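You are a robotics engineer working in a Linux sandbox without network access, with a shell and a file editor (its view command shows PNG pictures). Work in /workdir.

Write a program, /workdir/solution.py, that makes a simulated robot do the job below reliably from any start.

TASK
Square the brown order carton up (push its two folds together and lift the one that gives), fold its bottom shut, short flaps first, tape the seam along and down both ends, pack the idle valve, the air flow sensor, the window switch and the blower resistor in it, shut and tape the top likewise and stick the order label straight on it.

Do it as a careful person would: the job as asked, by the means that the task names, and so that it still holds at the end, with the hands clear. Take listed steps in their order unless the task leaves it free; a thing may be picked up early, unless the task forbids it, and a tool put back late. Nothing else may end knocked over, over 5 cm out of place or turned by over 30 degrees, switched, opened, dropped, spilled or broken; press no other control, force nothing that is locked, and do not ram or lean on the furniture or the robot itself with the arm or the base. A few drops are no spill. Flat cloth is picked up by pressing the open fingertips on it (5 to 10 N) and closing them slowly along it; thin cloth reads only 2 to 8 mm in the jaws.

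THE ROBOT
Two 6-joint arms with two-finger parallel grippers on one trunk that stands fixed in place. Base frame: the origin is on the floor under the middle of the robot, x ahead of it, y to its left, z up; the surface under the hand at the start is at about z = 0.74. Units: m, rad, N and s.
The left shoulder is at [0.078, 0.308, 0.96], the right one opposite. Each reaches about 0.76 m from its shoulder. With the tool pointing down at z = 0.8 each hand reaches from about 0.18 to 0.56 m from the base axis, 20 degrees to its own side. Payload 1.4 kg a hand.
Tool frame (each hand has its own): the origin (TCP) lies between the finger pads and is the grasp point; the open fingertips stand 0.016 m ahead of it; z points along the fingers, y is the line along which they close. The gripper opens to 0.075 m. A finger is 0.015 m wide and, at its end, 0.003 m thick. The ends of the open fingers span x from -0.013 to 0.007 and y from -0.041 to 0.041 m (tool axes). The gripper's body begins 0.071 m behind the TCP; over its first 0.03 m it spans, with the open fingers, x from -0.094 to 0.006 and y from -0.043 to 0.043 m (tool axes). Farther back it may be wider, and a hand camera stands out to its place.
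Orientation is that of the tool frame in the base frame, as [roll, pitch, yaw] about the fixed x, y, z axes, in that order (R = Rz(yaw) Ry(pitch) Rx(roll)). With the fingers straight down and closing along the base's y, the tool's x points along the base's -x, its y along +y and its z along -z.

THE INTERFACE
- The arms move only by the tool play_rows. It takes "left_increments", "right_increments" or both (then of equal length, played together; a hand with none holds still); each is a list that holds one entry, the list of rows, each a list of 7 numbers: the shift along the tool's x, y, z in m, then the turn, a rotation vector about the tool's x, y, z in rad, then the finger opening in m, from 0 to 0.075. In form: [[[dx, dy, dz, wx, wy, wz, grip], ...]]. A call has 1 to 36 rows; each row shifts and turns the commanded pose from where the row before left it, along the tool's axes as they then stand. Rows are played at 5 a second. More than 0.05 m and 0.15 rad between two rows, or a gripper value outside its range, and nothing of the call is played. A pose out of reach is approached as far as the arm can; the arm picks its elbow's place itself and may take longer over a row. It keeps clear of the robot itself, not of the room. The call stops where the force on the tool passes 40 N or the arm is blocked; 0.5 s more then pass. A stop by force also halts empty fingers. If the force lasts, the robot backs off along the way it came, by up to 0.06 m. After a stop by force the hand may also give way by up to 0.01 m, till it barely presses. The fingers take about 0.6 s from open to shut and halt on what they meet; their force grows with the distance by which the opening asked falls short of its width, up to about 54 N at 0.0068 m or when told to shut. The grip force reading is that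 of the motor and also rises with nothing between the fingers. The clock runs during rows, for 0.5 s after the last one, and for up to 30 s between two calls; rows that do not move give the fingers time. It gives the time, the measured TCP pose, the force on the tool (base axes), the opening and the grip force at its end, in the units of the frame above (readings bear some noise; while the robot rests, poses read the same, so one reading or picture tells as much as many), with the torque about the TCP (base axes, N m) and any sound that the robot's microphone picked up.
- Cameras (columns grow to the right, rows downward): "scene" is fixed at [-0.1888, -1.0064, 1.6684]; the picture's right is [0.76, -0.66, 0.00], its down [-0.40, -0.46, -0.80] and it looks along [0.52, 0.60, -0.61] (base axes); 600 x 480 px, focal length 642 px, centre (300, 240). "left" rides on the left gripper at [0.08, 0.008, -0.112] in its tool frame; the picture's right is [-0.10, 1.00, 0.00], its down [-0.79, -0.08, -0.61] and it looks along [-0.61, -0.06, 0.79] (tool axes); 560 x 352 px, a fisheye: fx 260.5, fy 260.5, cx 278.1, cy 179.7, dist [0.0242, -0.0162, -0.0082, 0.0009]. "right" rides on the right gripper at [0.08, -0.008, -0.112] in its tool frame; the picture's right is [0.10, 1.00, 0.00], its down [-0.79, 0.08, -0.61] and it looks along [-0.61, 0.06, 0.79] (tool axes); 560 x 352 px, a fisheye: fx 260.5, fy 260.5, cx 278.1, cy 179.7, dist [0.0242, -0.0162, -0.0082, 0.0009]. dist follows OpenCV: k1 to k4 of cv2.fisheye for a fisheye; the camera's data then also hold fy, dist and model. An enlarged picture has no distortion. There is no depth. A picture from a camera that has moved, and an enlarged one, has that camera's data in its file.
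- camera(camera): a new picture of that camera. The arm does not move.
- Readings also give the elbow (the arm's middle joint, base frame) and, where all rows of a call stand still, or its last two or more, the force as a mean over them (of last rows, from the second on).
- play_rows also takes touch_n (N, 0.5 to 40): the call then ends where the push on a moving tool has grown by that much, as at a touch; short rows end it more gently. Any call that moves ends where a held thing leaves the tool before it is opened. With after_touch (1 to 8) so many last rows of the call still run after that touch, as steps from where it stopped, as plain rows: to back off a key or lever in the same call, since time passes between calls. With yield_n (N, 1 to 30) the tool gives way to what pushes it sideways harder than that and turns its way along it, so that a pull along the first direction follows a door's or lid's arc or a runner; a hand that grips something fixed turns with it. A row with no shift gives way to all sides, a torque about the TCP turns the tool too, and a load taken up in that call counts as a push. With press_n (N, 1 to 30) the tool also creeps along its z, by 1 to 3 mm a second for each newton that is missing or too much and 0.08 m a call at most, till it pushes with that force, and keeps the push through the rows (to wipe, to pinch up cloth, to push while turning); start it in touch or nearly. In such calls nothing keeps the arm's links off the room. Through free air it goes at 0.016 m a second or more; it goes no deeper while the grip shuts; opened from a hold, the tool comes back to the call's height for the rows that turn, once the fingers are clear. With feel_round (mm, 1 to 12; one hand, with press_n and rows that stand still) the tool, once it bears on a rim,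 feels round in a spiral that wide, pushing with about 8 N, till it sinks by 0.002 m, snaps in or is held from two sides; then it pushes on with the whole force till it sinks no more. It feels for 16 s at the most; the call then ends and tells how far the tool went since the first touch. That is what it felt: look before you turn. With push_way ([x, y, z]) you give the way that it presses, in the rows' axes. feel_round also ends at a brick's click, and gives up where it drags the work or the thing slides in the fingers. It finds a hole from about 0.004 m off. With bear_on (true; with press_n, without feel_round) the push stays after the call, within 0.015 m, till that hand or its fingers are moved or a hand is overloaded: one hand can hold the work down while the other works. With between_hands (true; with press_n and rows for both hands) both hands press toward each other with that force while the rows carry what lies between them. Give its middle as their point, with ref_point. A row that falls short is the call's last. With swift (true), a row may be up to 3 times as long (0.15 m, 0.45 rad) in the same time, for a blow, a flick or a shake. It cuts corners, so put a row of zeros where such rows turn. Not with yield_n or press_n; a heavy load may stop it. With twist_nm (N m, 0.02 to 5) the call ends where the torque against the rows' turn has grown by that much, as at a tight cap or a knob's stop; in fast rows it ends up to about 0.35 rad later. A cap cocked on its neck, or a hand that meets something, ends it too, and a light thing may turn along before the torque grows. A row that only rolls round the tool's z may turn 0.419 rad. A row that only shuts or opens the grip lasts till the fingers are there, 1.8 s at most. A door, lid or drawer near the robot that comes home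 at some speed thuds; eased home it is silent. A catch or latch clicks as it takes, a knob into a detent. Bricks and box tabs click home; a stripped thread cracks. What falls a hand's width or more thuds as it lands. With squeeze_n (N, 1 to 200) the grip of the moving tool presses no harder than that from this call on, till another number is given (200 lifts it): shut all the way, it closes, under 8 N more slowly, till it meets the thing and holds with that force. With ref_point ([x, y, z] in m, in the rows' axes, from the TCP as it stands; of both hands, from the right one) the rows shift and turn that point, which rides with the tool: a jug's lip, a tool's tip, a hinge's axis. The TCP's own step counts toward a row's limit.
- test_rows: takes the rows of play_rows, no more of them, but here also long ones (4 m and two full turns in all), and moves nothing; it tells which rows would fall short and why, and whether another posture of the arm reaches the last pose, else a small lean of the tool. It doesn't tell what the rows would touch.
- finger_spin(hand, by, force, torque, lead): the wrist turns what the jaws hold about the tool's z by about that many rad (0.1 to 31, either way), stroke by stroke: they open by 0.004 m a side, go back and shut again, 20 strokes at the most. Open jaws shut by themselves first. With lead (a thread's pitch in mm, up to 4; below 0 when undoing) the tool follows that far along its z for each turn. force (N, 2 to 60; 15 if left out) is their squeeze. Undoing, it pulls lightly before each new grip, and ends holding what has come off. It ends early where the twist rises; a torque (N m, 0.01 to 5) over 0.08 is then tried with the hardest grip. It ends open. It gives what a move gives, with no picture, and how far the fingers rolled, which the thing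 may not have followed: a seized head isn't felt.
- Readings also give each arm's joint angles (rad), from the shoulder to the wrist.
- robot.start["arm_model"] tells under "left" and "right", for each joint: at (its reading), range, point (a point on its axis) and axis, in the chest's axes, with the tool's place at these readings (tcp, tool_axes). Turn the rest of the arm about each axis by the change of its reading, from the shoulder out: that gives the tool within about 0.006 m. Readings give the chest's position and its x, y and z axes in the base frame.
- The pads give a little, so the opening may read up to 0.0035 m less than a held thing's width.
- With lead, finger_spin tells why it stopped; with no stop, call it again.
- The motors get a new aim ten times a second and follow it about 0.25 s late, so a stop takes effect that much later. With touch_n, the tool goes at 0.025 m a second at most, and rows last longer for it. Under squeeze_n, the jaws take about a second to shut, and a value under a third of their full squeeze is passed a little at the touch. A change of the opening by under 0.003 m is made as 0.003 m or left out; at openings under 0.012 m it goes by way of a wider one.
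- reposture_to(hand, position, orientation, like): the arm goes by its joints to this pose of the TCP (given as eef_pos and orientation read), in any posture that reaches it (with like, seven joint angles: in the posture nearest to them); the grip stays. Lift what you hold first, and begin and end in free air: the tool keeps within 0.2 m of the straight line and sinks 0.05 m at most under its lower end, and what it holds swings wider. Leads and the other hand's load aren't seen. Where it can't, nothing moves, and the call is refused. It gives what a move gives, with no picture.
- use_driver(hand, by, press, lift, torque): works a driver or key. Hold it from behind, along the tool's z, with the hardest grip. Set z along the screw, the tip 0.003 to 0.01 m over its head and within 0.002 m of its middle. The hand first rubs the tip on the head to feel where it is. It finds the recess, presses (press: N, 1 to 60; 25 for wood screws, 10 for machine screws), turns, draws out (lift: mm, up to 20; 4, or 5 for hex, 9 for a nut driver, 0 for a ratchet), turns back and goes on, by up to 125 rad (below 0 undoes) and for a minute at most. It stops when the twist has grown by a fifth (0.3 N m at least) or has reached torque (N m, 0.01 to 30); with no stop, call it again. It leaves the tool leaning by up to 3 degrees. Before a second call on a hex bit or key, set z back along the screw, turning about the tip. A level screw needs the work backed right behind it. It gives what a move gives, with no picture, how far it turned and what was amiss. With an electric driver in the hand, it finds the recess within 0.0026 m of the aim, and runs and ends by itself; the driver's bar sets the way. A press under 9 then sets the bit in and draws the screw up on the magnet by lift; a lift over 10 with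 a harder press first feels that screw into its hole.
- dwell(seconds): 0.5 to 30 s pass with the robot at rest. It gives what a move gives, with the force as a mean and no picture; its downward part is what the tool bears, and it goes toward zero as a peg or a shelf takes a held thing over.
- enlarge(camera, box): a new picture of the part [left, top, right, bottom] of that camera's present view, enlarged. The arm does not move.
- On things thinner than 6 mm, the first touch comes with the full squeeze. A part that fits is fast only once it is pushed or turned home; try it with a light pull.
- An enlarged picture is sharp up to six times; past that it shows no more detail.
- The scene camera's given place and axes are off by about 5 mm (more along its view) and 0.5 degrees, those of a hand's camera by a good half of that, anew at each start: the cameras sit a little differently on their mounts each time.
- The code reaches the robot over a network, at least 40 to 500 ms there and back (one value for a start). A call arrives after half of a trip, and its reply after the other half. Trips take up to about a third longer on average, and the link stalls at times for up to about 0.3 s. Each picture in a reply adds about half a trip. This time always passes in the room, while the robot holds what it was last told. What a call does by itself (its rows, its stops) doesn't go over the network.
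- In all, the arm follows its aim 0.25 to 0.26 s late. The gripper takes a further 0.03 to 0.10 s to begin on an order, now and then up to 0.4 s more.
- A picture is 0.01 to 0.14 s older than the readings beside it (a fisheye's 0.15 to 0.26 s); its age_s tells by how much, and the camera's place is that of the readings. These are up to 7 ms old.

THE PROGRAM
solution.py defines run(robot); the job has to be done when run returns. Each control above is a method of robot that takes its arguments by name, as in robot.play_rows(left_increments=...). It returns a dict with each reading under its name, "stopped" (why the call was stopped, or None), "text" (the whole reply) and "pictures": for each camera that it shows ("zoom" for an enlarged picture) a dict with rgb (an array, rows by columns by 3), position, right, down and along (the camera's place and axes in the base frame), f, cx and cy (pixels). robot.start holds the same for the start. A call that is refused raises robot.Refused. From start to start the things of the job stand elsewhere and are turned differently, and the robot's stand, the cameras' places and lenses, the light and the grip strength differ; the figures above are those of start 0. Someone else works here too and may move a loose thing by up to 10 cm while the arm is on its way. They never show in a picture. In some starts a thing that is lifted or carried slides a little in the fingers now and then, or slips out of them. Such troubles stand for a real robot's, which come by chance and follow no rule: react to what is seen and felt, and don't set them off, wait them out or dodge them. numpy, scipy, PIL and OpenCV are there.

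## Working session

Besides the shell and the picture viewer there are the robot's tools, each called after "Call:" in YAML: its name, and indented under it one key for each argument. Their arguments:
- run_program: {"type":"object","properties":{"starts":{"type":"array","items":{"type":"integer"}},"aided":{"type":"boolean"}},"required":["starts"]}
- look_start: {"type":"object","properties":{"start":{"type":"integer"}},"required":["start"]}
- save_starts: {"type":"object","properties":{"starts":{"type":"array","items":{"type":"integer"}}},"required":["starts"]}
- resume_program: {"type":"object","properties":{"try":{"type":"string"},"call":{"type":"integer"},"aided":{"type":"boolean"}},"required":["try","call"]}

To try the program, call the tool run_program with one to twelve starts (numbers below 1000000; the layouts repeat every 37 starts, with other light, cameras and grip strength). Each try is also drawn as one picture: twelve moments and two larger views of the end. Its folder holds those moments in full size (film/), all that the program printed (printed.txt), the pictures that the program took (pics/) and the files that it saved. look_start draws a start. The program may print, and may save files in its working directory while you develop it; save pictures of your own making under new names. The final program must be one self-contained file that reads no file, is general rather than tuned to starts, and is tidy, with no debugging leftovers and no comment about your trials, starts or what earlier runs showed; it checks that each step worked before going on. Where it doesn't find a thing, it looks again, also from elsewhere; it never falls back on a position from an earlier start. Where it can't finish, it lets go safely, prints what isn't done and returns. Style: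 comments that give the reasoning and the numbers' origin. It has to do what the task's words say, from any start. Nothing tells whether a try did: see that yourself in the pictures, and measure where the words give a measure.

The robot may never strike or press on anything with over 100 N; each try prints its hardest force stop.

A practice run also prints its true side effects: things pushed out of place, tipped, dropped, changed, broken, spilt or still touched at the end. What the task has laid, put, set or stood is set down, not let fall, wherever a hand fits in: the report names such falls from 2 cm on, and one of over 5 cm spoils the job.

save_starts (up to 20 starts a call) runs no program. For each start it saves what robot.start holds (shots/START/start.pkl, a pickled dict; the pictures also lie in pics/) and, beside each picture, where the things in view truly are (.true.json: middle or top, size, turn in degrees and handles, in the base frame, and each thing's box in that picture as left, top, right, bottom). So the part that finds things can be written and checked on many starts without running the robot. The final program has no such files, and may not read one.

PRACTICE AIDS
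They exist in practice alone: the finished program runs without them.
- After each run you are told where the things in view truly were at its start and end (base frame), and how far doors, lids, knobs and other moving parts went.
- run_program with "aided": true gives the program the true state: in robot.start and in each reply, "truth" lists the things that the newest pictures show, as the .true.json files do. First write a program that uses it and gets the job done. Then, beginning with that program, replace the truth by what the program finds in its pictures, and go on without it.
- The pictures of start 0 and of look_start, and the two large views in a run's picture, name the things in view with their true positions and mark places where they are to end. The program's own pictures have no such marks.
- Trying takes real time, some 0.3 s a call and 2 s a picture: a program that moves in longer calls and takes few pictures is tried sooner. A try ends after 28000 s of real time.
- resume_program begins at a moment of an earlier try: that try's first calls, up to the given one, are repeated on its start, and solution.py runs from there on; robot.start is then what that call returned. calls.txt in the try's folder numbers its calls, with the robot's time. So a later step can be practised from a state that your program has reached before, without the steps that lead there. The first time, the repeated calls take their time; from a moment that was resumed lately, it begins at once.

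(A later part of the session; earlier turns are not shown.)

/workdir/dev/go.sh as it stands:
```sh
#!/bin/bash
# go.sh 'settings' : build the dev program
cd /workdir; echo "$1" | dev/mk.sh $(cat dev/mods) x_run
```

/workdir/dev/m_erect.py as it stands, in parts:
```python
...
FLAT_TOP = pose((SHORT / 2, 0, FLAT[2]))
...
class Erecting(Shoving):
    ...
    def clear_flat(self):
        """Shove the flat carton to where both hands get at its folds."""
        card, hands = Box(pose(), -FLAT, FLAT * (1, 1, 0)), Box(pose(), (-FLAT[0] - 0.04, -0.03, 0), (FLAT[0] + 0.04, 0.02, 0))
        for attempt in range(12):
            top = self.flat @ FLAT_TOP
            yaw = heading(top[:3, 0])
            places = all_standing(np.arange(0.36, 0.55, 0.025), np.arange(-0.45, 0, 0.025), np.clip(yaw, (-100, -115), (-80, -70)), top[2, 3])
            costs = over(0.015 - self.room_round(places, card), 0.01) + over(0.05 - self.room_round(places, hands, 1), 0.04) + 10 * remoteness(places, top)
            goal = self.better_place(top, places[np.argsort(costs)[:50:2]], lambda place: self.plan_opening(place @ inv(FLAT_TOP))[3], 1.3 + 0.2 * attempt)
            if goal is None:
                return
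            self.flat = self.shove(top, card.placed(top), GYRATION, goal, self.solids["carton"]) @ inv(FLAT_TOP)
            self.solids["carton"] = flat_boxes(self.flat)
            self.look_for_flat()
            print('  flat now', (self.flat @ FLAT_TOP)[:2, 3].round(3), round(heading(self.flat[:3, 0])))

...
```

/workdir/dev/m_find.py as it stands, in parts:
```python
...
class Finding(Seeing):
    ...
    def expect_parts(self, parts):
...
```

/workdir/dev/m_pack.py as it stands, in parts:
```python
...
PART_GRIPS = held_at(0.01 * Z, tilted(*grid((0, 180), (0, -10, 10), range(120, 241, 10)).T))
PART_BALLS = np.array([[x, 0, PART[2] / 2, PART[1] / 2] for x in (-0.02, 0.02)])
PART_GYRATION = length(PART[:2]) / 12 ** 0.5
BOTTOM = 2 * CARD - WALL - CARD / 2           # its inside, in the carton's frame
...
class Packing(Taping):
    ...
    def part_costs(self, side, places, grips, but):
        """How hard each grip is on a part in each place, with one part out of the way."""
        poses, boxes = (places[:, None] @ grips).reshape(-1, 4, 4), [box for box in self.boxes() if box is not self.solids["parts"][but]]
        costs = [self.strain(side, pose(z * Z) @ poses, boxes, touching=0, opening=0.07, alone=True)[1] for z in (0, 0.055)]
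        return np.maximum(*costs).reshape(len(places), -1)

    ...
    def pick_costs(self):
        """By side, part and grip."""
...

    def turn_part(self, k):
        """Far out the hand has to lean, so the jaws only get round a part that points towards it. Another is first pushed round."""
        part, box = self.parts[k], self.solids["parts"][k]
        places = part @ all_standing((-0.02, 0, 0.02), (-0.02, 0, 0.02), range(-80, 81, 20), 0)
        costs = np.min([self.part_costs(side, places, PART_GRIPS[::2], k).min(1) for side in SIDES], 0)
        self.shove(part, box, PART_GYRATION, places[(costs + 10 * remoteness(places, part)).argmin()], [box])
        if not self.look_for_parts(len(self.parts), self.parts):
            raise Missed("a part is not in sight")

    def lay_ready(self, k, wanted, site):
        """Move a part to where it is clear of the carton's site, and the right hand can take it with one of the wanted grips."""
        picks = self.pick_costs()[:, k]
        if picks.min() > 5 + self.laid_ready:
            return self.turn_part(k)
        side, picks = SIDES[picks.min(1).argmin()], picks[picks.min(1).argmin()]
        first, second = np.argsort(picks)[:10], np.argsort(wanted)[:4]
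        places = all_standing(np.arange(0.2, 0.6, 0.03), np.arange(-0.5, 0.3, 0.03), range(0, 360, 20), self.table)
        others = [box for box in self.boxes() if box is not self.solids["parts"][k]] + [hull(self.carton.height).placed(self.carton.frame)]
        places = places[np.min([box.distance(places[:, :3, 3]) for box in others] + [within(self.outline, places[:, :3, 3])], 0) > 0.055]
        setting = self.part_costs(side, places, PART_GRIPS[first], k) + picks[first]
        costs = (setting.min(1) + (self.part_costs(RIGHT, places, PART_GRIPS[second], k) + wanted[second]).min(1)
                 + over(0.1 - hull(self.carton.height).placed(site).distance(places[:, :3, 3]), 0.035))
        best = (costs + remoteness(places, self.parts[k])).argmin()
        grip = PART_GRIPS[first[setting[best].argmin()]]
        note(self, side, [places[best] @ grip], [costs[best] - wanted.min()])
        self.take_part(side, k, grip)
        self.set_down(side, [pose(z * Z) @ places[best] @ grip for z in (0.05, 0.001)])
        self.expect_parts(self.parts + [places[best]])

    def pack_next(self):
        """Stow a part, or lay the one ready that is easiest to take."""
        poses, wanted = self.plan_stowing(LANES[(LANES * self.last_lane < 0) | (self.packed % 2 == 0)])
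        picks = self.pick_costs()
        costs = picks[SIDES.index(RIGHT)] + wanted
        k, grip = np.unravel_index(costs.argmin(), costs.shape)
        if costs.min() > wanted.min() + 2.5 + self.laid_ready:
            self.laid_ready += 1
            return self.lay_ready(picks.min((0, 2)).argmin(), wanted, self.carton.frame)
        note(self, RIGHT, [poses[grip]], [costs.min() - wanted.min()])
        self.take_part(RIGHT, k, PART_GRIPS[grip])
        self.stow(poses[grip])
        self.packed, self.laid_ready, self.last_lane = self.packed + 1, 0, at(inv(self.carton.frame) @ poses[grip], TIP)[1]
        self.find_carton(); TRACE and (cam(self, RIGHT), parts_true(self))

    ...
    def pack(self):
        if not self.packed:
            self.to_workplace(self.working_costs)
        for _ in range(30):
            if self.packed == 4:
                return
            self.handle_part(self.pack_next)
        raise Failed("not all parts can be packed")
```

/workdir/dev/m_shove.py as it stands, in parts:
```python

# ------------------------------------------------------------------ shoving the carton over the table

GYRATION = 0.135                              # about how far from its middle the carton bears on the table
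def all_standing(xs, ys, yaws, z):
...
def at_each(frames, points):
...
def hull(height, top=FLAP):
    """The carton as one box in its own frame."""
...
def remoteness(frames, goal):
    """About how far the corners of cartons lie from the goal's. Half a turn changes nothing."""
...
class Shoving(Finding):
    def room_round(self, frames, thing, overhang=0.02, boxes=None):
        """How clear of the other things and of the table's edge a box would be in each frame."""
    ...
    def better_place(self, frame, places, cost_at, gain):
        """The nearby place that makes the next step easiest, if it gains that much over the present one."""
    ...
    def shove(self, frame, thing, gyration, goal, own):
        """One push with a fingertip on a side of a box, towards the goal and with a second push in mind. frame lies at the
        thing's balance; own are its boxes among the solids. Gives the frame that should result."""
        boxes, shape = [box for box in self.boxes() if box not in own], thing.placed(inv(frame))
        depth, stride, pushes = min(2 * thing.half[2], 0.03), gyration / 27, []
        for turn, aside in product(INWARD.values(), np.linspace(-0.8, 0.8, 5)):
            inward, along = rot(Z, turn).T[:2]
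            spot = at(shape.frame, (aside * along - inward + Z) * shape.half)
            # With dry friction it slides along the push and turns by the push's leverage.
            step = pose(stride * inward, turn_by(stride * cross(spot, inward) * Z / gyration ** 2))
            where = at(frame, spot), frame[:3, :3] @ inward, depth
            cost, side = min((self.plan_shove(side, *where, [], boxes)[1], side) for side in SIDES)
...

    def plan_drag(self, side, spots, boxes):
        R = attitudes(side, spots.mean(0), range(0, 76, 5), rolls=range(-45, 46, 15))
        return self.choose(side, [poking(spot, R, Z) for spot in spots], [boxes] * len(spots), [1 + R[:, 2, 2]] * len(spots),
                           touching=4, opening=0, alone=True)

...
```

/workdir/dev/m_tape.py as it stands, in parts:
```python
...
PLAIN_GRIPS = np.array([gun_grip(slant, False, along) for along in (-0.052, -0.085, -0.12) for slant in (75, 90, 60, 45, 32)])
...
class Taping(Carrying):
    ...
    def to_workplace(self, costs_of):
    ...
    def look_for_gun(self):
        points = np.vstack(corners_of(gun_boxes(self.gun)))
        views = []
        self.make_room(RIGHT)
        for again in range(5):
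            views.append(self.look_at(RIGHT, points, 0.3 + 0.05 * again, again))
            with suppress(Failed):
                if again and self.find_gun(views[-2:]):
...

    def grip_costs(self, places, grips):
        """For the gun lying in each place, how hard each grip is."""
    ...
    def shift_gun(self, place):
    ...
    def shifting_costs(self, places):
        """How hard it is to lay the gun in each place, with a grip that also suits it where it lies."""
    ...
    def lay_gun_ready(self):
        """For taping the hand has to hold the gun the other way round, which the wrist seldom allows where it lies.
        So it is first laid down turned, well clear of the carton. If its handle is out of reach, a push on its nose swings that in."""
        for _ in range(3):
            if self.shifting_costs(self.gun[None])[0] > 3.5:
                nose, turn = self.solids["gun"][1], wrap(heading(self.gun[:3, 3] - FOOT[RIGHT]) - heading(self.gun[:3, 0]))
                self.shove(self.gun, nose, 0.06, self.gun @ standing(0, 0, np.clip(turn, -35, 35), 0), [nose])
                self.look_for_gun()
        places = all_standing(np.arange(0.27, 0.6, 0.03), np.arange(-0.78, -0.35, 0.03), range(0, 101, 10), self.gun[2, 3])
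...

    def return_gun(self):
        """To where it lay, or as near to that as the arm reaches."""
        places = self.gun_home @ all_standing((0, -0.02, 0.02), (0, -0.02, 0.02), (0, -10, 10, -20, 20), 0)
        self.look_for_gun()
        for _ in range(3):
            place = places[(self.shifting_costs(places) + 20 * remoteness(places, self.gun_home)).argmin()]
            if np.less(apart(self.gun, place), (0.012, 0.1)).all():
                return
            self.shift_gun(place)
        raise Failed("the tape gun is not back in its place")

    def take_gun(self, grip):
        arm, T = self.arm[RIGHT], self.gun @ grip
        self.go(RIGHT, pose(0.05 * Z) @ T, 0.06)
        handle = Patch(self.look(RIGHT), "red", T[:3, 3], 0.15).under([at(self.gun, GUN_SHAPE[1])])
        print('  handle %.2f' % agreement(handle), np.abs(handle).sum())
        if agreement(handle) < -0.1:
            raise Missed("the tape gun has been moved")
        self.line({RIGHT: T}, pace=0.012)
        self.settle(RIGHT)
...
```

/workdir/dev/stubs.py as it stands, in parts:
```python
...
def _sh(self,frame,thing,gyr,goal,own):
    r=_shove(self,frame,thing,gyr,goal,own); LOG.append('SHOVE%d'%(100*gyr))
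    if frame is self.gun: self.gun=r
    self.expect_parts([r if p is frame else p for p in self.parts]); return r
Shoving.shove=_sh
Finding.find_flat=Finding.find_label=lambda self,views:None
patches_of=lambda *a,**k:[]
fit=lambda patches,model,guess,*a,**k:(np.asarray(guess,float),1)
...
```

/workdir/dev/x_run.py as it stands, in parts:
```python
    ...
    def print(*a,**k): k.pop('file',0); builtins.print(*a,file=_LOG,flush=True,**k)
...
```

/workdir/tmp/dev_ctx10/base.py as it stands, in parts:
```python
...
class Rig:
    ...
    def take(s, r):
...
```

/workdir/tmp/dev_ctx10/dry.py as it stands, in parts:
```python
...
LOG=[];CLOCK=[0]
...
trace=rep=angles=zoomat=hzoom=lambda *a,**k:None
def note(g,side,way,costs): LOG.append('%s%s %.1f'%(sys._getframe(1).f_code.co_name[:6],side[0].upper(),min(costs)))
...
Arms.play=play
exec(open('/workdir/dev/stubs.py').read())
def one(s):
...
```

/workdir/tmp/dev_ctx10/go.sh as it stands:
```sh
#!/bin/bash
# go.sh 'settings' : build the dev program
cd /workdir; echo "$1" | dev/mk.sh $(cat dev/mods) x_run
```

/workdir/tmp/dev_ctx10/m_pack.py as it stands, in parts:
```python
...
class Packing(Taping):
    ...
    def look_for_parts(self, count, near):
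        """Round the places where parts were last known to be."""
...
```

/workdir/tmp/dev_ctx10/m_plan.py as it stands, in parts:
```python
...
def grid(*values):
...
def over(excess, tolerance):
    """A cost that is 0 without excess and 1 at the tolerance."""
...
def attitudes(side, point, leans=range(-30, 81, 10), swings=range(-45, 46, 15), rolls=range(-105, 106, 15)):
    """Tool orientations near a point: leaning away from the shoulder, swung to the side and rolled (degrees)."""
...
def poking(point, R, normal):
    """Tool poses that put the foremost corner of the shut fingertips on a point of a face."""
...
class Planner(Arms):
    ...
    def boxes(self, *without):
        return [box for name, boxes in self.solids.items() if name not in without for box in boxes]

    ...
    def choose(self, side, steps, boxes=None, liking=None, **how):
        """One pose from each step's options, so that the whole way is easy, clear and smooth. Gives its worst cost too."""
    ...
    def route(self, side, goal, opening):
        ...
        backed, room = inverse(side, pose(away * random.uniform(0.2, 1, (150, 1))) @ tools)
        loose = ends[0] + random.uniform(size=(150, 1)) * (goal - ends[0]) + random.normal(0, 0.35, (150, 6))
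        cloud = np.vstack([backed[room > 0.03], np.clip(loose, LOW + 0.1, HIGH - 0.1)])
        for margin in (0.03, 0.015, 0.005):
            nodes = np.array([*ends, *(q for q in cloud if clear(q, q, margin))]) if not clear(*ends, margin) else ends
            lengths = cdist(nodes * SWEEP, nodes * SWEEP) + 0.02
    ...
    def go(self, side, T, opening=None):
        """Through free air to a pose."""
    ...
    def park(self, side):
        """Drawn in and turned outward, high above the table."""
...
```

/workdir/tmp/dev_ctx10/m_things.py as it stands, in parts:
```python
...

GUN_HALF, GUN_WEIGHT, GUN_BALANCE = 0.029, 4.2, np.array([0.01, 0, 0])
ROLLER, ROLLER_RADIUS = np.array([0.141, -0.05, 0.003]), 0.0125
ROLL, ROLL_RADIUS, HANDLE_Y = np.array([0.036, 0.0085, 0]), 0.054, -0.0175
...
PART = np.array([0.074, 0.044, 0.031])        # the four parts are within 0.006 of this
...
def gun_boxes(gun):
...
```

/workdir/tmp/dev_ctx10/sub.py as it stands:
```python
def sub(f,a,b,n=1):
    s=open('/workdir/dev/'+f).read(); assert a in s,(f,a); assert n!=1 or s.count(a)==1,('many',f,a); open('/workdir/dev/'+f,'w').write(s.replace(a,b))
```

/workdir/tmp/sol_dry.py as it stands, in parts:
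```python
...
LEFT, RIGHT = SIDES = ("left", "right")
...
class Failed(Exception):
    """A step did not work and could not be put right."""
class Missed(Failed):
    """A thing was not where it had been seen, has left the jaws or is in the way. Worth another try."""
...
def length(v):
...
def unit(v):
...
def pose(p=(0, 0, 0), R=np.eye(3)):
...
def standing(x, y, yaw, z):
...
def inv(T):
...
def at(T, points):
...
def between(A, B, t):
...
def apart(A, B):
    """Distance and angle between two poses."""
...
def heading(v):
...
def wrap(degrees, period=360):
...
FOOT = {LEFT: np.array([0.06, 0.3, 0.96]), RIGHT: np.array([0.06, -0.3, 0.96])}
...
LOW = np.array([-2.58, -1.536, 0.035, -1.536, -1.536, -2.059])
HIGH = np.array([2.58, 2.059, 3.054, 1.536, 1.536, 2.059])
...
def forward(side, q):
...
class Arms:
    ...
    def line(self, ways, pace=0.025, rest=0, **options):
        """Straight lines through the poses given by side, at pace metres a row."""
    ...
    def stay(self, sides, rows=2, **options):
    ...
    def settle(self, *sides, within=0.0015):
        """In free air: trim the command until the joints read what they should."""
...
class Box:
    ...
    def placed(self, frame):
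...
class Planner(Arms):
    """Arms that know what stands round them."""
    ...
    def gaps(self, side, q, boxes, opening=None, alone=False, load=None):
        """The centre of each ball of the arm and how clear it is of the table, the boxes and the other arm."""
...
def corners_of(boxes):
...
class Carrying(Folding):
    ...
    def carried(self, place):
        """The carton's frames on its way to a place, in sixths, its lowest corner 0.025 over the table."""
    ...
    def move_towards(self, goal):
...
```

View /workdir/tmp/a.png

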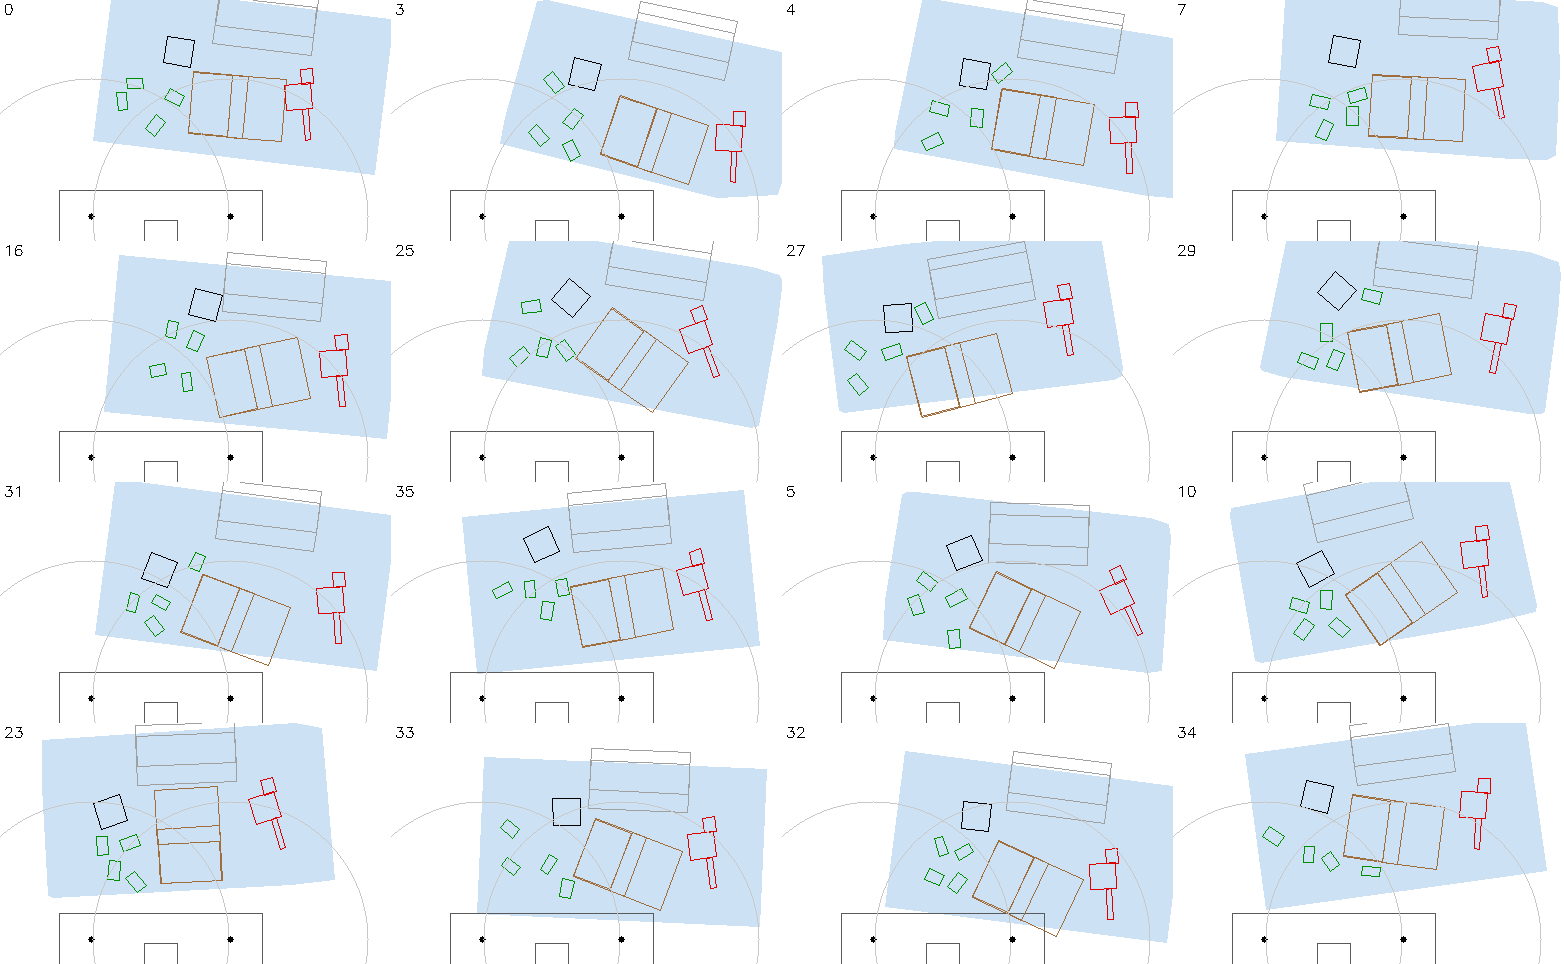

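```bash
cd /workdir && cp -r dev tmp/dev_ctx12 && cat > tmp/ed.py <<'E'
exec(open('/workdir/dev/sub.py').read())
s=open('dev/m_shove.py').read()
s=s[:s.index("    def plan_drag")]+'''    def plan_drag(self, side, track, boxes):
        R = attitudes(side, track.mean(0), range(0, 76, 5), rolls=range(-45, 46, 15))
        return self.choose(side, [poking(spot, R, Z) for spot in track], [boxes] * len(track), [1 + R[:, 2, 2]] * len(track),
                           touching=4, opening=0, alone=True)

    def drag(self, tracks, press, boxes):
        """Fingertips bear on a thing's top and take it along their tracks. The table holds back with some 0.4 of the pressure."""
        ways = {side: self.plan_drag(side, track, boxes)[0] for side, track in tracks.items()}
        for side, track in tracks.items(): note(self, side, ways[side], [self.plan_drag(side, track, boxes)[1], 1000 + 1000 * length(track[-1] - track[0])])
        for side in SIDES:
            self.park(side)
        for side, way in ways.items():
            self.go(side, pose(0.025 * Z) @ way[0], 0)
        self.settle(*ways, within=0.003)
        self.line({side: way[0] for side, way in ways.items()}, pace=0.008)
        self.stay(ways, 3, push=dict.fromkeys(ways, -press * Z))
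        self.line(ways, pace=0.006, rest=2, push={side: press * (0.4 * unit(track[-1] - track[0]) - Z) for side, track in tracks.items()})
        for side in ways: trace(self, side, 'there')
        self.line({side: pose(0.04 * Z) @ way[-1] for side, way in ways.items()}, pace=0.008, push=dict.fromkeys(ways, 0 * Z))

    def draw_in(self, frame, own, spot, press, costs_of):
        """Drag a thing by one spot to a place nearby where it is much easier to take, if there is one. Gives its frame."""
        boxes, shifts = self.boxes(*own), grid(*[np.linspace(-0.1, 0.1, 9)] * 2, [0])
        room = np.min([self.room_round(pose(share * shifts), box, 0, boxes) for box in own for share in (0.5, 1)], 0)
        staying = length(shifts).argmin()
        costs = costs_of(pose(shifts) @ frame) + over(min(0.02, room[staying]) - room, 0.003) + 10 * length(shifts)
        track = at(frame, spot) + np.linspace(0, shifts[costs.argmin()], 3)
        cost, side = min((self.plan_drag(side, track, boxes)[1], side) for side in SIDES)
        print('  draw in: %.1f to %.1f, reach %.1f' % (costs[staying], costs.min(), cost), shifts[costs.argmin()])
        if cost > 8 or costs.min() > 0.7 * costs[staying]:
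            return frame
        self.drag({side: track}, press, boxes)
        return pose(track[-1] - track[0]) @ frame
'''
s=s.replace("[box for box in self.boxes() if box not in own], thing","self.boxes(*own), thing").replace("shoving the carton over the table","shoving and dragging things over the table")
open('dev/m_shove.py','w').write(s)
sub('m_plan.py','''        return [box for name, boxes in self.solids.items() if name not in without for box in boxes]''','''        """All solids but these, given by name or as boxes."""
        return [box for name, boxes in self.solids.items() for box in boxes if name not in without and box not in without]''')
sub('m_erect.py','"""Shove the flat carton to where both hands get at its folds."""','"""Drag the flat carton to where both hands get at its folds."""')
sub('m_erect.py','''            self.flat = self.shove(top, card.placed(top), GYRATION, goal, self.solids["carton"]) @ inv(FLAT_TOP)
''','''            # 40 degrees at a time keep the two hands side by side.
            frames = np.array([between(top, goal, t) for t in np.linspace(0, 0.7 / max(apart(top, goal)[1], 0.7), 5)])
            spots = np.array([(-0.04, 0.1, -0.002), (-0.04, -0.1, -0.002)]) @ frames[2, :3, :3]
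            self.drag(dict(zip(SIDES, at_each(frames, spots).swapaxes(0, 1))), 6, self.boxes("carton"))
            self.flat = frames[-1] @ inv(FLAT_TOP)
''')
sub('m_erect.py','for attempt in range(12):\n            top','for attempt in range(8):\n            top')
sub('m_tape.py','''well clear of the carton. If its handle is out of reach, a push on its nose swings that in."""''','''well clear of the carton. If its handle is out of reach, it is dragged nearer."""''')
sub('m_tape.py','''                nose, turn = self.solids["gun"][1], wrap(heading(self.gun[:3, 3] - FOOT[RIGHT]) - heading(self.gun[:3, 0]))
                self.shove(self.gun, nose, 0.06, self.gun @ standing(0, 0, np.clip(turn, -35, 35), 0), [nose])
''','''                self.gun = self.draw_in(self.gun, self.solids["gun"], GUN_TOP, 14, lambda places: self.grip_costs(places, PLAIN_GRIPS).min(1))
''')
sub('m_tape.py','''        points = np.vstack(corners_of(gun_boxes(self.gun)))
        views = []
''','''        self.solids["gun"], views = gun_boxes(self.gun), []
        points = np.vstack(corners_of(self.solids["gun"]))
''')
sub('m_things.py','GUN_HALF, GUN_WEIGHT, GUN_BALANCE = 0.029, 4.2, np.array([0.01, 0, 0])\n','GUN_HALF, GUN_WEIGHT = 0.029, 4.2\nGUN_BALANCE, GUN_TOP = np.array([0.01, 0, 0]), np.array([0.015, 0.003, GUN_HALF])\n')
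s=open('dev/m_tape.py').read()
a,b=s.index("    def return_gun"),s.index("    def take_gun")
s=s[:a]+'''    def return_gun(self):
        """It is laid as near to its old place as the arm reaches, and dragged the rest of the way."""
        inward = unit((FOOT[RIGHT] - self.gun_home[:3, 3]) * (1, 1, 0))
        places = pose(np.arange(0, 0.12, 0.015)[:, None] * inward) @ self.gun_home
        self.look_for_gun()
        for attempt in range(5):
            distance, turn = apart(self.gun, self.gun_home)
            if distance < 0.02 + 0.005 * attempt and turn < 0.15 + 0.07 * attempt:
                return
            k = (self.shifting_costs(places) + 40 * remoteness(places, self.gun_home)).argmin()
            if k > 1 and distance < 0.015 * k + 0.02 and turn < 0.2:
                self.drag({RIGHT: np.linspace(at(self.gun, GUN_TOP), at(self.gun_home, GUN_TOP), 3)}, 14, self.boxes("gun"))
                self.gun = self.gun_home
                self.look_for_gun()
            else:
                self.shift_gun(places[k])
        print("The tape gun is not quite back in its place.")

'''+s[b:]
open('dev/m_tape.py','w').write(s)
s=open('dev/m_pack.py').read()
a,b=s.index("    def turn_part"),s.index("        side, picks = SIDES[picks")
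s=s[:a]+'''    def free_part(self, k):
        """Make a part easier to take: move the carton out of the arm's way, drag the part nearer, or push it round.
        For far out the hand has to lean, and then the jaws only get round a part that points towards it."""
        part, box, shape = self.parts[k], self.solids["parts"][k], hull(self.carton.height)

        def reaching(place):
            return min(self.plan_drag(side, at(part, [PART_TOP]), self.boxes("carton", box) + [shape.placed(place)])[1] for side in SIDES)

        def taking(places):
            return np.min([self.part_costs(side, places, PART_GRIPS[::2], k).min(1) for side in SIDES], 0)

        aside = self.better_place(self.carton.frame, self.places([heading(self.carton.frame[:3, 0])])[0][::3], reaching, 3)
        if aside is not None:
            return self.move_towards(aside)
        moved = self.draw_in(part, [box], PART_TOP + 0.006 * unit(part[:3, 3] * (1, 1, 0)) @ part[:3, :3], 6, taking)
        if moved is part:
            places = part @ all_standing((-0.02, 0, 0.02), (-0.02, 0, 0.02), range(-80, 81, 20), 0)
            moved = self.shove(part, box, PART_GYRATION, places[(taking(places) + 10 * remoteness(places, part)).argmin()], [box])
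        self.expect_parts(self.parts[:k] + [moved] + self.parts[k + 1:])
        if not self.look_for_parts(len(self.parts), self.parts):
            raise Missed("a part is not in sight")

    def lay_ready(self, k, wanted, site):
        """Move a part to where it is clear of the carton's site, and the right hand can take it with one of the wanted grips."""
        for attempt in range(8):
            part, picks = self.parts[k], self.pick_costs()[:, k]
            if picks.min() < 5 + attempt:
                break
            self.free_part(k)
            k = length(np.array(self.parts)[:, :3, 3] - part[:3, 3]).argmin()
        else:
            raise Failed("a part is out of reach")
'''+s[b:]
s=s.replace('''[box for box in self.boxes() if box is not self.solids["parts"][k]]''','self.boxes(self.solids["parts"][k])').replace('''[box for box in self.boxes() if box is not self.solids["parts"][but]]''','self.boxes(self.solids["parts"][but])')
open('dev/m_pack.py','w').write(s)
sub('m_pack.py','''PART_GYRATION = length(PART[:2]) / 12 ** 0.5''','''PART_TOP, PART_GYRATION = (PART[2] - 0.005) * Z, length(PART[:2]) / 12 ** 0.5''')
sub('m_pack.py','''        """Stow a part, or lay the one ready that is easiest to take."""
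''','''        """Stow a part, or lay one ready. One that is hard to take comes first, while the carton can still be carried."""
        self.to_workplace(self.working_costs)
''')
sub('m_pack.py','''        if costs.min() > wanted.min() + 2.5 + self.laid_ready:
            self.laid_ready += 1
            return self.lay_ready(picks.min((0, 2)).argmin(), wanted, self.carton.frame)
''','''        ease = picks.min((0, 2))
        if max(ease.max() - 5, costs.min() - wanted.min() - 2.5) > self.laid_ready:
            self.laid_ready += 1
            return self.lay_ready(ease.argmax() if ease.max() > 5 else ease.argmin(), wanted, self.carton.frame)
''')
sub('m_pack.py','''        if not self.packed:
            self.to_workplace(self.working_costs)
        for _ in range(30):''','''        for _ in range(30):''')
s=open('dev/stubs.py').read()
s=s.replace('''    if frame is self.gun: self.gun=r
    self.expect_parts([r if p is frame else p for p in self.parts]); return r''','''    return r
_drag=Shoving.drag
def _dr(self,tracks,press,boxes): LOG.append('DRAG%d:%d'%(len(tracks),press)); _drag(self,tracks,press,boxes)
Shoving.drag=_dr''')
open('dev/stubs.py','w').write(s)
E
python3 tmp/ed.py && cat dev/dry.py && dev/go.sh '' && time OVER=3.8 timeout 570 python3 dev/dry.py 0 4 29 25 7 23 10 27 2>&1 | cut -c1-900
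```

```text
"""dry.py [starts|all] [-v]: run solution.py on a purely kinematic robot with perception stubbed"""
import os; os.environ['OMP_NUM_THREADS']=os.environ['OPENBLAS_NUM_THREADS']='1'
import pickle,sys,io,contextlib,traceback,time,copy,signal,multiprocessing as mp
src=open('/workdir/solution.py').read(); src=src[:src.index('import os as _os')] if 'import os as _os' in src else src
exec(compile(src,'/workdir/solution.py','exec'))
W=_U(open('/workdir/dev/worlds.pkl','rb')).load()
LOG=[];CLOCK=[0]
def call(self,control,**a):
    CLOCK[0]+=a.get('seconds',0)+.3+sum([.5+.2*len(a[k][0]) for k in a if k.endswith('increments')][:1]); self.readings['clock']=CLOCK[0]
    for h,arm in self.arm.items():
        T=forward(h,arm.q-arm.unread(arm.q)); self.readings[h+'_eef_pos']=T[:3,3]; self.readings[h+'_orientation']=Rotation.from_matrix(T[:3,:3]).as_euler('xyz'); self.readings[h+'_finger_gap']=arm.grip
    return dict(self.readings,stopped=None,text='heard: rip, rip',pictures=dict(self.robot.start['pictures'],zoom=self.robot.start['pictures']['scene']))
Arms.call=call; save=lambda g,name='',**k:LOG.append('[%s]'%name); TRACE=0
trace=rep=angles=zoomat=hzoom=lambda *a,**k:None
def note(g,side,way,costs): LOG.append('%s%s %.1f'%(sys._getframe(1).f_code.co_name[:6],side[0].upper(),min(costs)))
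play0=Arms.play
def play(self,paths,**k):
    for h,p in paths.items():
        q,m=inverse(h,forward(h,np.array(p)))
        if m.min()<.0: LOG.append('LOW(%s %s %.2f)'%([f.name for f in traceback.extract_stack() if f.name not in ('play','line','stay','go')][-1],h[0],m.min()))
    return play0(self,paths,**k)
Arms.play=play
exec(open('/workdir/dev/stubs.py').read())
def one(s):
    class Fake:
        start=pickle.load(open('/workdir/shots/%d/start.pkl'%s,'rb')); world=copy.deepcopy(W[s])
        class Refused(Exception): pass
    LOG.clear();CLOCK[0]=41;t=time.time();out=io.StringIO();signal.signal(signal.SIGALRM,lambda *a:1/0);signal.alarm(500)
    try:
        with contextlib.redirect_stdout(out): run(Fake())
        end='ok'
    except Failed as e: end='FAILED '+str(e)+' in '+'>'.join(f.name for f in traceback.extract_tb(e.__traceback__)[2:])
    except Exception: end=traceback.format_exc()[-700:]
    signal.alarm(0)
    log=LOG if '-v' in sys.argv else [l for l in LOG if not l.split()[-1].replace('.','').replace('-','').isdigit() and l[0]!='[' or l[0]!='[' and float(l.split()[-1])>float(os.environ.get('OVER',2))]
    return '%d: %s => %s (sim %.0f cpu %.0f)'%(s,', '.join(log),end,CLOCK[0],time.time()-t)+('\n'+out.getvalue() if '-p' in sys.argv else '')
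if __name__=='__main__':
    a=[x for x in sys.argv[1:] if x[0]!='-']; starts=range(37) if a==['all'] else [int(x) for x in a] or [12]
    with mp.Pool(2) as p:
        for r in p.imap(one,starts): print(r,flush=True)
0: DRAG2:6 =>   g.persist(steps[k][1]); save(g,'s%d'%(k+1) if k else 'found')
    ~~~~~~~~~^^^^^^^^^^^^^
  File "/workdir/solution.py", line 2433, in persist
    return step()
  File "/workdir/solution.py", line 2080, in tape_seam
    whole = self.lay_strip()
  File "<string>", line 32, in <lambda>
  File "/workdir/solution.py", line 2044, in lay_strip
    self.press_on(UP[0], -6 * X)
    ~~~~~~~~~~~~~^^^^^^^^^^^^^^^
  File "/workdir/solution.py", line 2369, in press_on
    self.line({side: T}, pace=0.006)
    ~~~~~~~~~^^^^^^^^^^^^^^^^^^^^^^^
  File "/workdir/solution.py", line 317, in line
    now = {side: self.arm[side].aim for side in ways}
                 ~~~~~~~~^^^^^^
KeyError: (0.1365, -0.037, 0)
 (sim 399 cpu 26)
4: DRAG2:6, workplR 5.4, MISSED(right arm finds no clear way in handle_part>lay_ready>set_down) => FAILED parts in persist>stand_up>handle_part>_lfp (sim 270 cpu 20)
29: DRAG2:6, workplR 4.0, workplR 4.0 =>   g.persist(steps[k][1]); save(g,'s%d'%(k+1) if k else 'found')
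    ~~~~~~~~~^^^^^^^^^^^^^
  File "/workdir/solution.py", line 2433, in persist
    return step()
  File "/workdir/solution.py", line 2080, in tape_seam
    whole = self.lay_strip()
  File "<string>", line 32, in <lambda>
  File "/workdir/solution.py", line 2044, in lay_strip
    self.press_on(UP[0], -6 * X)
    ~~~~~~~~~~~~~^^^^^^^^^^^^^^^
  File "/workdir/solution.py", line 2369, in press_on
    self.line({side: T}, pace=0.006)
    ~~~~~~~~~^^^^^^^^^^^^^^^^^^^^^^^
  File "/workdir/solution.py", line 317, in line
    now = {side: self.arm[side].aim for side in ways}
                 ~~~~~~~~^^^^^^
KeyError: (0.1365, -0.037, 0)
 (sim 381 cpu 27)
25: DRAG2:6, workplR 4.1, squeezR 3.9 =>   g.persist(steps[k][1]); save(g,'s%d'%(k+1) if k else 'found')
    ~~~~~~~~~^^^^^^^^^^^^^
  File "/workdir/solution.py", line 2433, in persist
    return step()
  File "/workdir/solution.py", line 2080, in tape_seam
    whole = self.lay_strip()
  File "<string>", line 32, in <lambda>
  File "/workdir/solution.py", line 2044, in lay_strip
    self.press_on(UP[0], -6 * X)
    ~~~~~~~~~~~~~^^^^^^^^^^^^^^^
  File "/workdir/solution.py", line 2369, in press_on
    self.line({side: T}, pace=0.006)
    ~~~~~~~~~^^^^^^^^^^^^^^^^^^^^^^^
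  File "/workdir/solution.py", line 317, in line
    now = {side: self.arm[side].aim for side in ways}
                 ~~~~~~~~^^^^^^
KeyError: (0.1365, -0.037, 0)
 (sim 419 cpu 35)
7: DRAG1:14, lay_guR 4.9, DRAG2:6, workplR 8.0, MISSED(right arm finds no clear way in handle_part>lay_ready>set_down) => FAILED parts in persist>stand_up>handle_part>_lfp (sim 286 cpu 22)
23: DRAG2:6, DRAG2:6 =>   g.persist(steps[k][1]); save(g,'s%d'%(k+1) if k else 'found')
    ~~~~~~~~~^^^^^^^^^^^^^
  File "/workdir/solution.py", line 2433, in persist
    return step()
  File "/workdir/solution.py", line 2080, in tape_seam
    whole = self.lay_strip()
  File "<string>", line 32, in <lambda>
  File "/workdir/solution.py", line 2044, in lay_strip
    self.press_on(UP[0], -6 * X)
    ~~~~~~~~~~~~~^^^^^^^^^^^^^^^
  File "/workdir/solution.py", line 2369, in press_on
    self.line({side: T}, pace=0.006)
    ~~~~~~~~~^^^^^^^^^^^^^^^^^^^^^^^
  File "/workdir/solution.py", line 317, in line
    now = {side: self.arm[side].aim for side in ways}
                 ~~~~~~~~^^^^^^
KeyError: (0.1365, -0.037, 0)
 (sim 432 cpu 23)
10: lay_guR 6.5, DRAG2:6 =>   g.persist(steps[k][1]); save(g,'s%d'%(k+1) if k else 'found')
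    ~~~~~~~~~^^^^^^^^^^^^^
  File "/workdir/solution.py", line 2433, in persist
    return step()
  File "/workdir/solution.py", line 2080, in tape_seam
    whole = self.lay_strip()
  File "<string>", line 32, in <lambda>
  File "/workdir/solution.py", line 2044, in lay_strip
    self.press_on(UP[0], -6 * X)
    ~~~~~~~~~~~~~^^^^^^^^^^^^^^^
  File "/workdir/solution.py", line 2369, in press_on
    self.line({side: T}, pace=0.006)
    ~~~~~~~~~^^^^^^^^^^^^^^^^^^^^^^^
  File "/workdir/solution.py", line 317, in line
    now = {side: self.arm[side].aim for side in ways}
                 ~~~~~~~~^^^^^^
KeyError: (0.1365, -0.037, 0)
 (sim 391 cpu 18)
27: squeezR 4.2 =>   g.persist(steps[k][1]); save(g,'s%d'%(k+1) if k else 'found')
    ~~~~~~~~~^^^^^^^^^^^^^
  File "/workdir/solution.py", line 2433, in persist
    return step()
  File "/workdir/solution.py", line 2080, in tape_seam
    whole = self.lay_strip()
  File "<string>", line 32, in <lambda>
  File "/workdir/solution.py", line 2044, in lay_strip
    self.press_on(UP[0], -6 * X)
    ~~~~~~~~~~~~~^^^^^^^^^^^^^^^
  File "/workdir/solution.py", line 2369, in press_on
    self.line({side: T}, pace=0.006)
    ~~~~~~~~~^^^^^^^^^^^^^^^^^^^^^^^
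  File "/workdir/solution.py", line 317, in line
    now = {side: self.arm[side].aim for side in ways}
                 ~~~~~~~~^^^^^^
KeyError: (0.1365, -0.037, 0)
 (sim 350 cpu 22)
real	1m46.646s
user	3m6.010s
sys	0m5.900s
```

```bash
cd /workdir && sed -i 's/press_on/press_roller/' dev/m_tape.py && grep -ho "^    def [a-z_]*\|^def [a-z_]*" dev/m_*.py | sort | uniq -d; sed -i 's/traceback.format_exc()\[-700:\]/traceback.format_exc()[-400:]/' dev/dry.py; dev/go.sh 'LAST=4'; cat tmp/c1.py | head -40; cat >> dev/stubs.py <<'E'
_route=Planner.route
def _rt(self,side,goal,opening):
    try: return _route(self,side,goal,opening)
    except Missed:
        for q in (self.arm[side].q,goal):
            c,f=self.gaps(side,q,[],opening); t={n:round(1000*self.gaps(side,q,b,opening,alone=True)[1].min()) for n,b in self.solids.items()}
            LOG.append('NOWAY(%s q%s mate %.0f ball %d %s)'%(forward(side,q)[:3,3].round(2),np.degrees(q).round().astype(int),1000*f.min(),f.argmin(),{n:v for n,v in t.items() if v<30}))
        raise
Planner.route=_rt
E
OVER=3.8 timeout 570 python3 dev/dry.py 4 7 -v 2>&1 | cut -c1-1200
```

```text
    def __init__
    def boxes
    def evidence
    def look
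import os; os.environ['OMP_NUM_THREADS']='1'
MODS=open('dev/mods').read().split();exec(open('dev/off.py').read())
import copy
W=_U(open('dev/worlds.pkl','rb')).load()
def world(s):
    class F: start=pickle.load(open('shots/%d/start.pkl'%s,'rb'))
    g=Packing(F()); g.__dict__.update(copy.deepcopy(W[s])); return g
if __name__=='__main__':
  for s in range(37):
    g=world(s); flat=g.flat
    c=Carton(flat @ pose((0, -WALL / 2, (SHORT + CARD) / 2), rot(X, 90)), WALL + FLAP); g.expect(c)
    edge=max(SIDES,key=lambda e:c.crease(e)[2,3])
    holds=grid((-.04,0,.04),range(-70,71,5),(1,-1)); out=[]
    for lean in (0,-10,-20):
        r=[]
        for side in SIDES:
            T=astride(holds,c,edge,0,lean,FLAP-.028)
            cost=np.maximum(g.strain(side,T,g.boxes('carton')+c.boxes(**{edge:180}),opening=.04,alone=True)[1],g.strain(side,pose(.04*c.frame[:3,2])@T,g.boxes('carton'),opening=.04,alone=True)[1]); k=cost.argmin()
            r.append((round(cost[k],1),side[0],int((cost<1).sum()),int(holds[k,1])))
        out.append('%.1f %s n%d t%d'%min(r))
    print(s,c.middle[:2].round(2),round(heading(flat[:3,0])),' | '.join(out))
4: [found], lay_guR 3.6, shift_R 1.1, [s2], DRAG2:6, dragL 2.3, dragR 0.1, open_cR 0.1, open_cL 0.1, [s3], workplR 1.9, workplR 5.4, carry_R 3.2, lay_reR 1.7, MISSED(right arm finds no clear way in lay_ready>set_down>_rt), NOWAY([ 0.49 -0.15  0.81] q[18 59 56 65  0 21] mate 44 ball 23 {}), NOWAY([ 0.29 -0.5   0.81] q[-46  26 114  40   0  34] mate 43 ball 23 {'carton': 13}) => FAILED parts in persist>stand_up>handle_part>_lfp (sim 270 cpu 20)
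7: [found], DRAG1:14, dragR 0.4, lay_guR 4.9, shift_R 0.3, [s2], DRAG2:6, dragL 0.7, dragR 0.0, open_cR 0.7, open_cL 0.7, [s3], workplR 2.9, workplR 8.0, carry_R 3.6, lay_reR 2.0, MISSED(right arm finds no clear way in lay_ready>set_down>_rt), NOWAY([ 0.49 -0.08  0.8 ] q[28 47 79 36 -9 26] mate 43 ball 23 {'parts': 25}), NOWAY([ 0.53 -0.5   0.8 ] q[-25  58  58  55  18 -64] mate 43 ball 23 {'carton': 26}) => FAILED parts in persist>stand_up>handle_part>_lfp (sim 286 cpu 23)
```

```bash
cd /workdir && python3 - <<'E'
exec(open('/workdir/dev/sub.py').read())
sub('m_plan.py','''        loose = ends[0] + random.uniform(size=(150, 1)) * (goal - ends[0]) + random.normal(0, 0.35, (150, 6))
        cloud = np.vstack([backed[room > 0.03], np.clip(loose, LOW + 0.1, HIGH - 0.1)])
''','''        loose = ends[0] + random.uniform(size=(150, 1)) * (goal - ends[0]) + random.normal(0, 0.35, (150, 6))
        raised = [q - (0, shoulder, 0, 0, 0, 0) for q in np.linspace(*ends, 5) for shoulder in (0.2, 0.4, 0.6, 0.8)]
        cloud = np.vstack([backed[room > 0.03], np.clip([*loose, *raised], LOW + 0.1, HIGH - 0.1)])
''')
E
dev/go.sh 'LAST=4'; OVER=3.8 timeout 570 python3 dev/dry.py 4 7 -v 2>&1 | cut -c1-1200
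```

```text
4: [found], lay_guR 3.6, shift_R 1.1, [s2], DRAG2:6, dragL 2.3, dragR 0.1, open_cR 0.1, open_cL 0.1, [s3], workplR 1.9, workplR 5.4, carry_R 3.2, lay_reR 1.7, MISSED(right arm finds no clear way in lay_ready>set_down>_rt), NOWAY([ 0.49 -0.15  0.81] q[18 59 56 65  0 21] mate 44 ball 23 {}), NOWAY([ 0.29 -0.5   0.81] q[-46  26 114  40   0  34] mate 43 ball 23 {'carton': 13}) => FAILED parts in persist>stand_up>handle_part>_lfp (sim 266 cpu 19)
7: [found], DRAG1:14, dragR 0.4, lay_guR 4.9, shift_R 0.3, [s2], DRAG2:6, dragL 0.7, dragR 0.0, open_cR 0.7, open_cL 0.7, [s3], workplR 2.9, workplR 8.0, carry_R 3.6, lay_reR 2.0, MISSED(right arm finds no clear way in lay_ready>set_down>_rt), NOWAY([ 0.49 -0.08  0.8 ] q[28 47 79 36 -9 26] mate 43 ball 23 {'parts': 25}), NOWAY([ 0.53 -0.5   0.8 ] q[-25  58  58  55  18 -64] mate 43 ball 23 {'carton': 26}) => FAILED parts in persist>stand_up>handle_part>_lfp (sim 286 cpu 20)
```

```bash
cd /workdir && cp dev/stubs.py tmp/stubs_keep.py && cat >> dev/stubs.py <<'E'
def _rt(self,side,goal,opening):
    try: return _route(self,side,goal,opening)
    except Missed:
        pickle.dump((self.solids,self.outline,self.arm[side].q,goal),open('tmp/nw.pkl','wb'))
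        print(self.carton.frame.round(2),file=sys.stderr)
        for sh in (0,.2,.4,.6,.8):
          r=[]
          for q in np.linspace(self.arm[side].q,goal,5):
            q=q-(0,sh,0,0,0,0)
            c,f=self.gaps(side,q,[],opening); t={n:self.gaps(side,q,b,opening,alone=True)[1] for n,b in self.solids.items()}; t['mate']=f
            n=min(t,key=lambda n:t[n].min()); r.append('%s %d b%d'%(n,1000*t[n].min(),t[n].argmin()))
          print(sh,r,file=sys.stderr)
        raise
Planner.route=_rt
E
OVER=3.8 timeout 570 python3 dev/dry.py 4 7 2>&1 | cut -c1-300; cp tmp/stubs_keep.py dev/stubs.py
```

```text
[[-0.89  0.45  0.    0.5 ]
 [-0.45 -0.89  0.   -0.32]
 [ 0.    0.    1.    0.91]
 [ 0.    0.    0.    1.  ]]
0 ['parts 24 b23', 'carton -23 b14', 'carton -39 b26', 'carton -49 b14', 'carton 25 b22']
0.2 ['trunk 61 b34', 'carton -23 b14', 'carton -15 b13', 'carton -46 b14', 'carton 27 b22']
0.4 ['trunk 61 b34', 'carton -2 b3', 'carton -9 b23', 'carton -8 b23', 'carton 57 b8']
0.6 ['trunk 61 b34', 'carton 59 b24', 'trunk 61 b34', 'trunk 61 b34', 'trunk 61 b34']
0.8 ['trunk 61 b34', 'trunk 61 b34', 'trunk 61 b34', 'trunk 61 b34', 'trunk 61 b34']
[[ 0.5   0.87  0.    0.4 ]
 [-0.87  0.5   0.   -0.37]
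 [ 0.    0.    1.    0.92]
 [ 0.    0.    0.    1.  ]]
0 ['trunk 43 b23', 'carton -29 b18', 'carton -34 b26', 'carton -31 b14', 'carton 12 b18']
0.2 ['carton 57 b18', 'carton -24 b18', 'carton -19 b14', 'carton -34 b14', 'carton 12 b18']
0.4 ['trunk 61 b34', 'carton 19 b9', 'carton -5 b23', 'carton -16 b9', 'carton 16 b18']
0.6 ['trunk 61 b34', 'carton 42 b24', 'carton 19 b24', 'carton 9 b23', 'carton 30 b24']
0.8 ['trunk 61 b34', 'trunk 61 b34', 'trunk 61 b34', 'carton 55 b24', 'carton 43 b24']
4: DRAG2:6, workplR 5.4, MISSED(right arm finds no clear way in lay_ready>set_down>_rt) => FAILED parts in persist>stand_up>handle_part>_lfp (sim 266 cpu 19)
7: DRAG1:14, lay_guR 4.9, DRAG2:6, workplR 8.0, MISSED(right arm finds no clear way in lay_ready>set_down>_rt) => FAILED parts in persist>stand_up>handle_part>_lfp (sim 286 cpu 20)
```

```bash
cd /workdir && python3 - <<'E'
exec(open('/workdir/dev/sub.py').read())
sub('m_plan.py','''        cloud = np.vstack([backed[room > 0.03], np.clip([*loose, *raised], LOW + 0.1, HIGH - 0.1)])
        for margin in (0.03, 0.015, 0.005):
''','''        # A long way over something is found sooner among few postures.
        clouds = [np.vstack([backed[room > 0.03][:count], np.clip(more, LOW + 0.1, HIGH - 0.1)]) for count, more in ((150, loose), (12, raised))]
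        for margin, cloud in product((0.03, 0.015, 0.005), clouds):
''')
sub('m_pack.py','''                 + over(0.1 - hull(self.carton.height).placed(site).distance(places[:, :3, 3]), 0.035))''','''                 + sum(over(0.1 - box.distance(places[:, :3, 3]), 0.035) for box in [hull(self.carton.height).placed(site), *self.solids["gun"]]))''')
E
dev/go.sh ''; (OVER=3.8 python3 dev/dry.py 4 7 0 29 25 23 10 27 5 3 16 31 35 33 32 34 > tmp/dry1.txt 2>&1 &) ; sleep 575; cut -c1-900 tmp/dry1.txt
```

```text
4: DRAG2:6, workplR 5.4, SHOVE13, DRAG1:6, lay_reR 6.0 => ok (sim 1384 cpu 88)
7: DRAG1:14, lay_guR 4.9, DRAG2:6, workplR 8.0, workplR 6.1, lay_reR 12.1, workplR 8.6, lay_reR 6.0, workplR 13.6, lay_reR 5.3, workplR 13.6 => 
    cost, side, meet, grip, frames = self.plan_carry(goal)
                                     ~~~~~~~~~~~~~~~^^^^^^
  File "/workdir/solution.py", line 1681, in plan_carry
    for k in np.argsort(shortfall + over(0.2 - room, 0.12))[[0, 1, 5, 25, 125]]:
             ~~~~~~~~~~~~~~~~~~~~~~~~~~~~~~~~~~~~~~~~~~~~~~^^^^^^^^^^^^^^^^^^^^
IndexError: index 125 is out of bounds for axis 0 with size 118
 (sim 335 cpu 26)
0: DRAG2:6, SHOVE13, SHOVE13, DRAG1:6, lay_reL 5.6, DRAG1:6, lay_reL 4.4, stowR 3.9, lay_reL 4.1, stowR 5.1 => ok (sim 1352 cpu 87)
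29: DRAG2:6, workplR 4.0, workplR 4.0, SHOVE13, DRAG1:6, lay_reR 7.2, workplR 3.9, SHOVE13, SHOVE13, squeezR 4.1 => ok (sim 1334 cpu 92)
25: DRAG2:6, workplR 4.1, squeezR 3.9, SHOVE13, SHOVE13, SHOVE13, DRAG1:6, lay_reL 5.0, lay_reL 3.9, lay_reL 4.5, stowR 5.1 => ok (sim 1318 cpu 81)
23: DRAG2:6, DRAG2:6, SHOVE13 => ok (sim 1298 cpu 63)
10: lay_guR 6.5, DRAG2:6, SHOVE13, SHOVE13 => ok (sim 1246 cpu 56)
27: squeezR 4.2, SHOVE13, SHOVE13, DRAG1:6, lay_reL 7.7 => ok (sim 1272 cpu 82)
5: DRAG2:6, DRAG1:14, SHOVE13, SHOVE13, DRAG1:14, SHOVE13 => ok (sim 1381 cpu 82)
3: SHOVE13, SHOVE13, workplR 5.2, workplR 4.9, DRAG1:6, workplR 4.9, workplR 4.9, workplR 4.9, SHOVE13, lay_reL 4.9 => ok (sim 1255 cpu 78)
16: DRAG2:6, SHOVE13, stowR 3.9 => ok (sim 1337 cpu 84)
31: DRAG2:6, SHOVE13, SHOVE13 => ok (sim 1297 cpu 71)
35: DRAG2:6, SHOVE13 => ok (sim 1337 cpu 81)
33: DRAG2:6, SHOVE13, SHOVE13 => ok (sim 1266 cpu 82)
32: SHOVE13, SHOVE13, workplR 4.9, workplR 4.6 => ok (sim 1295 cpu 76)
```

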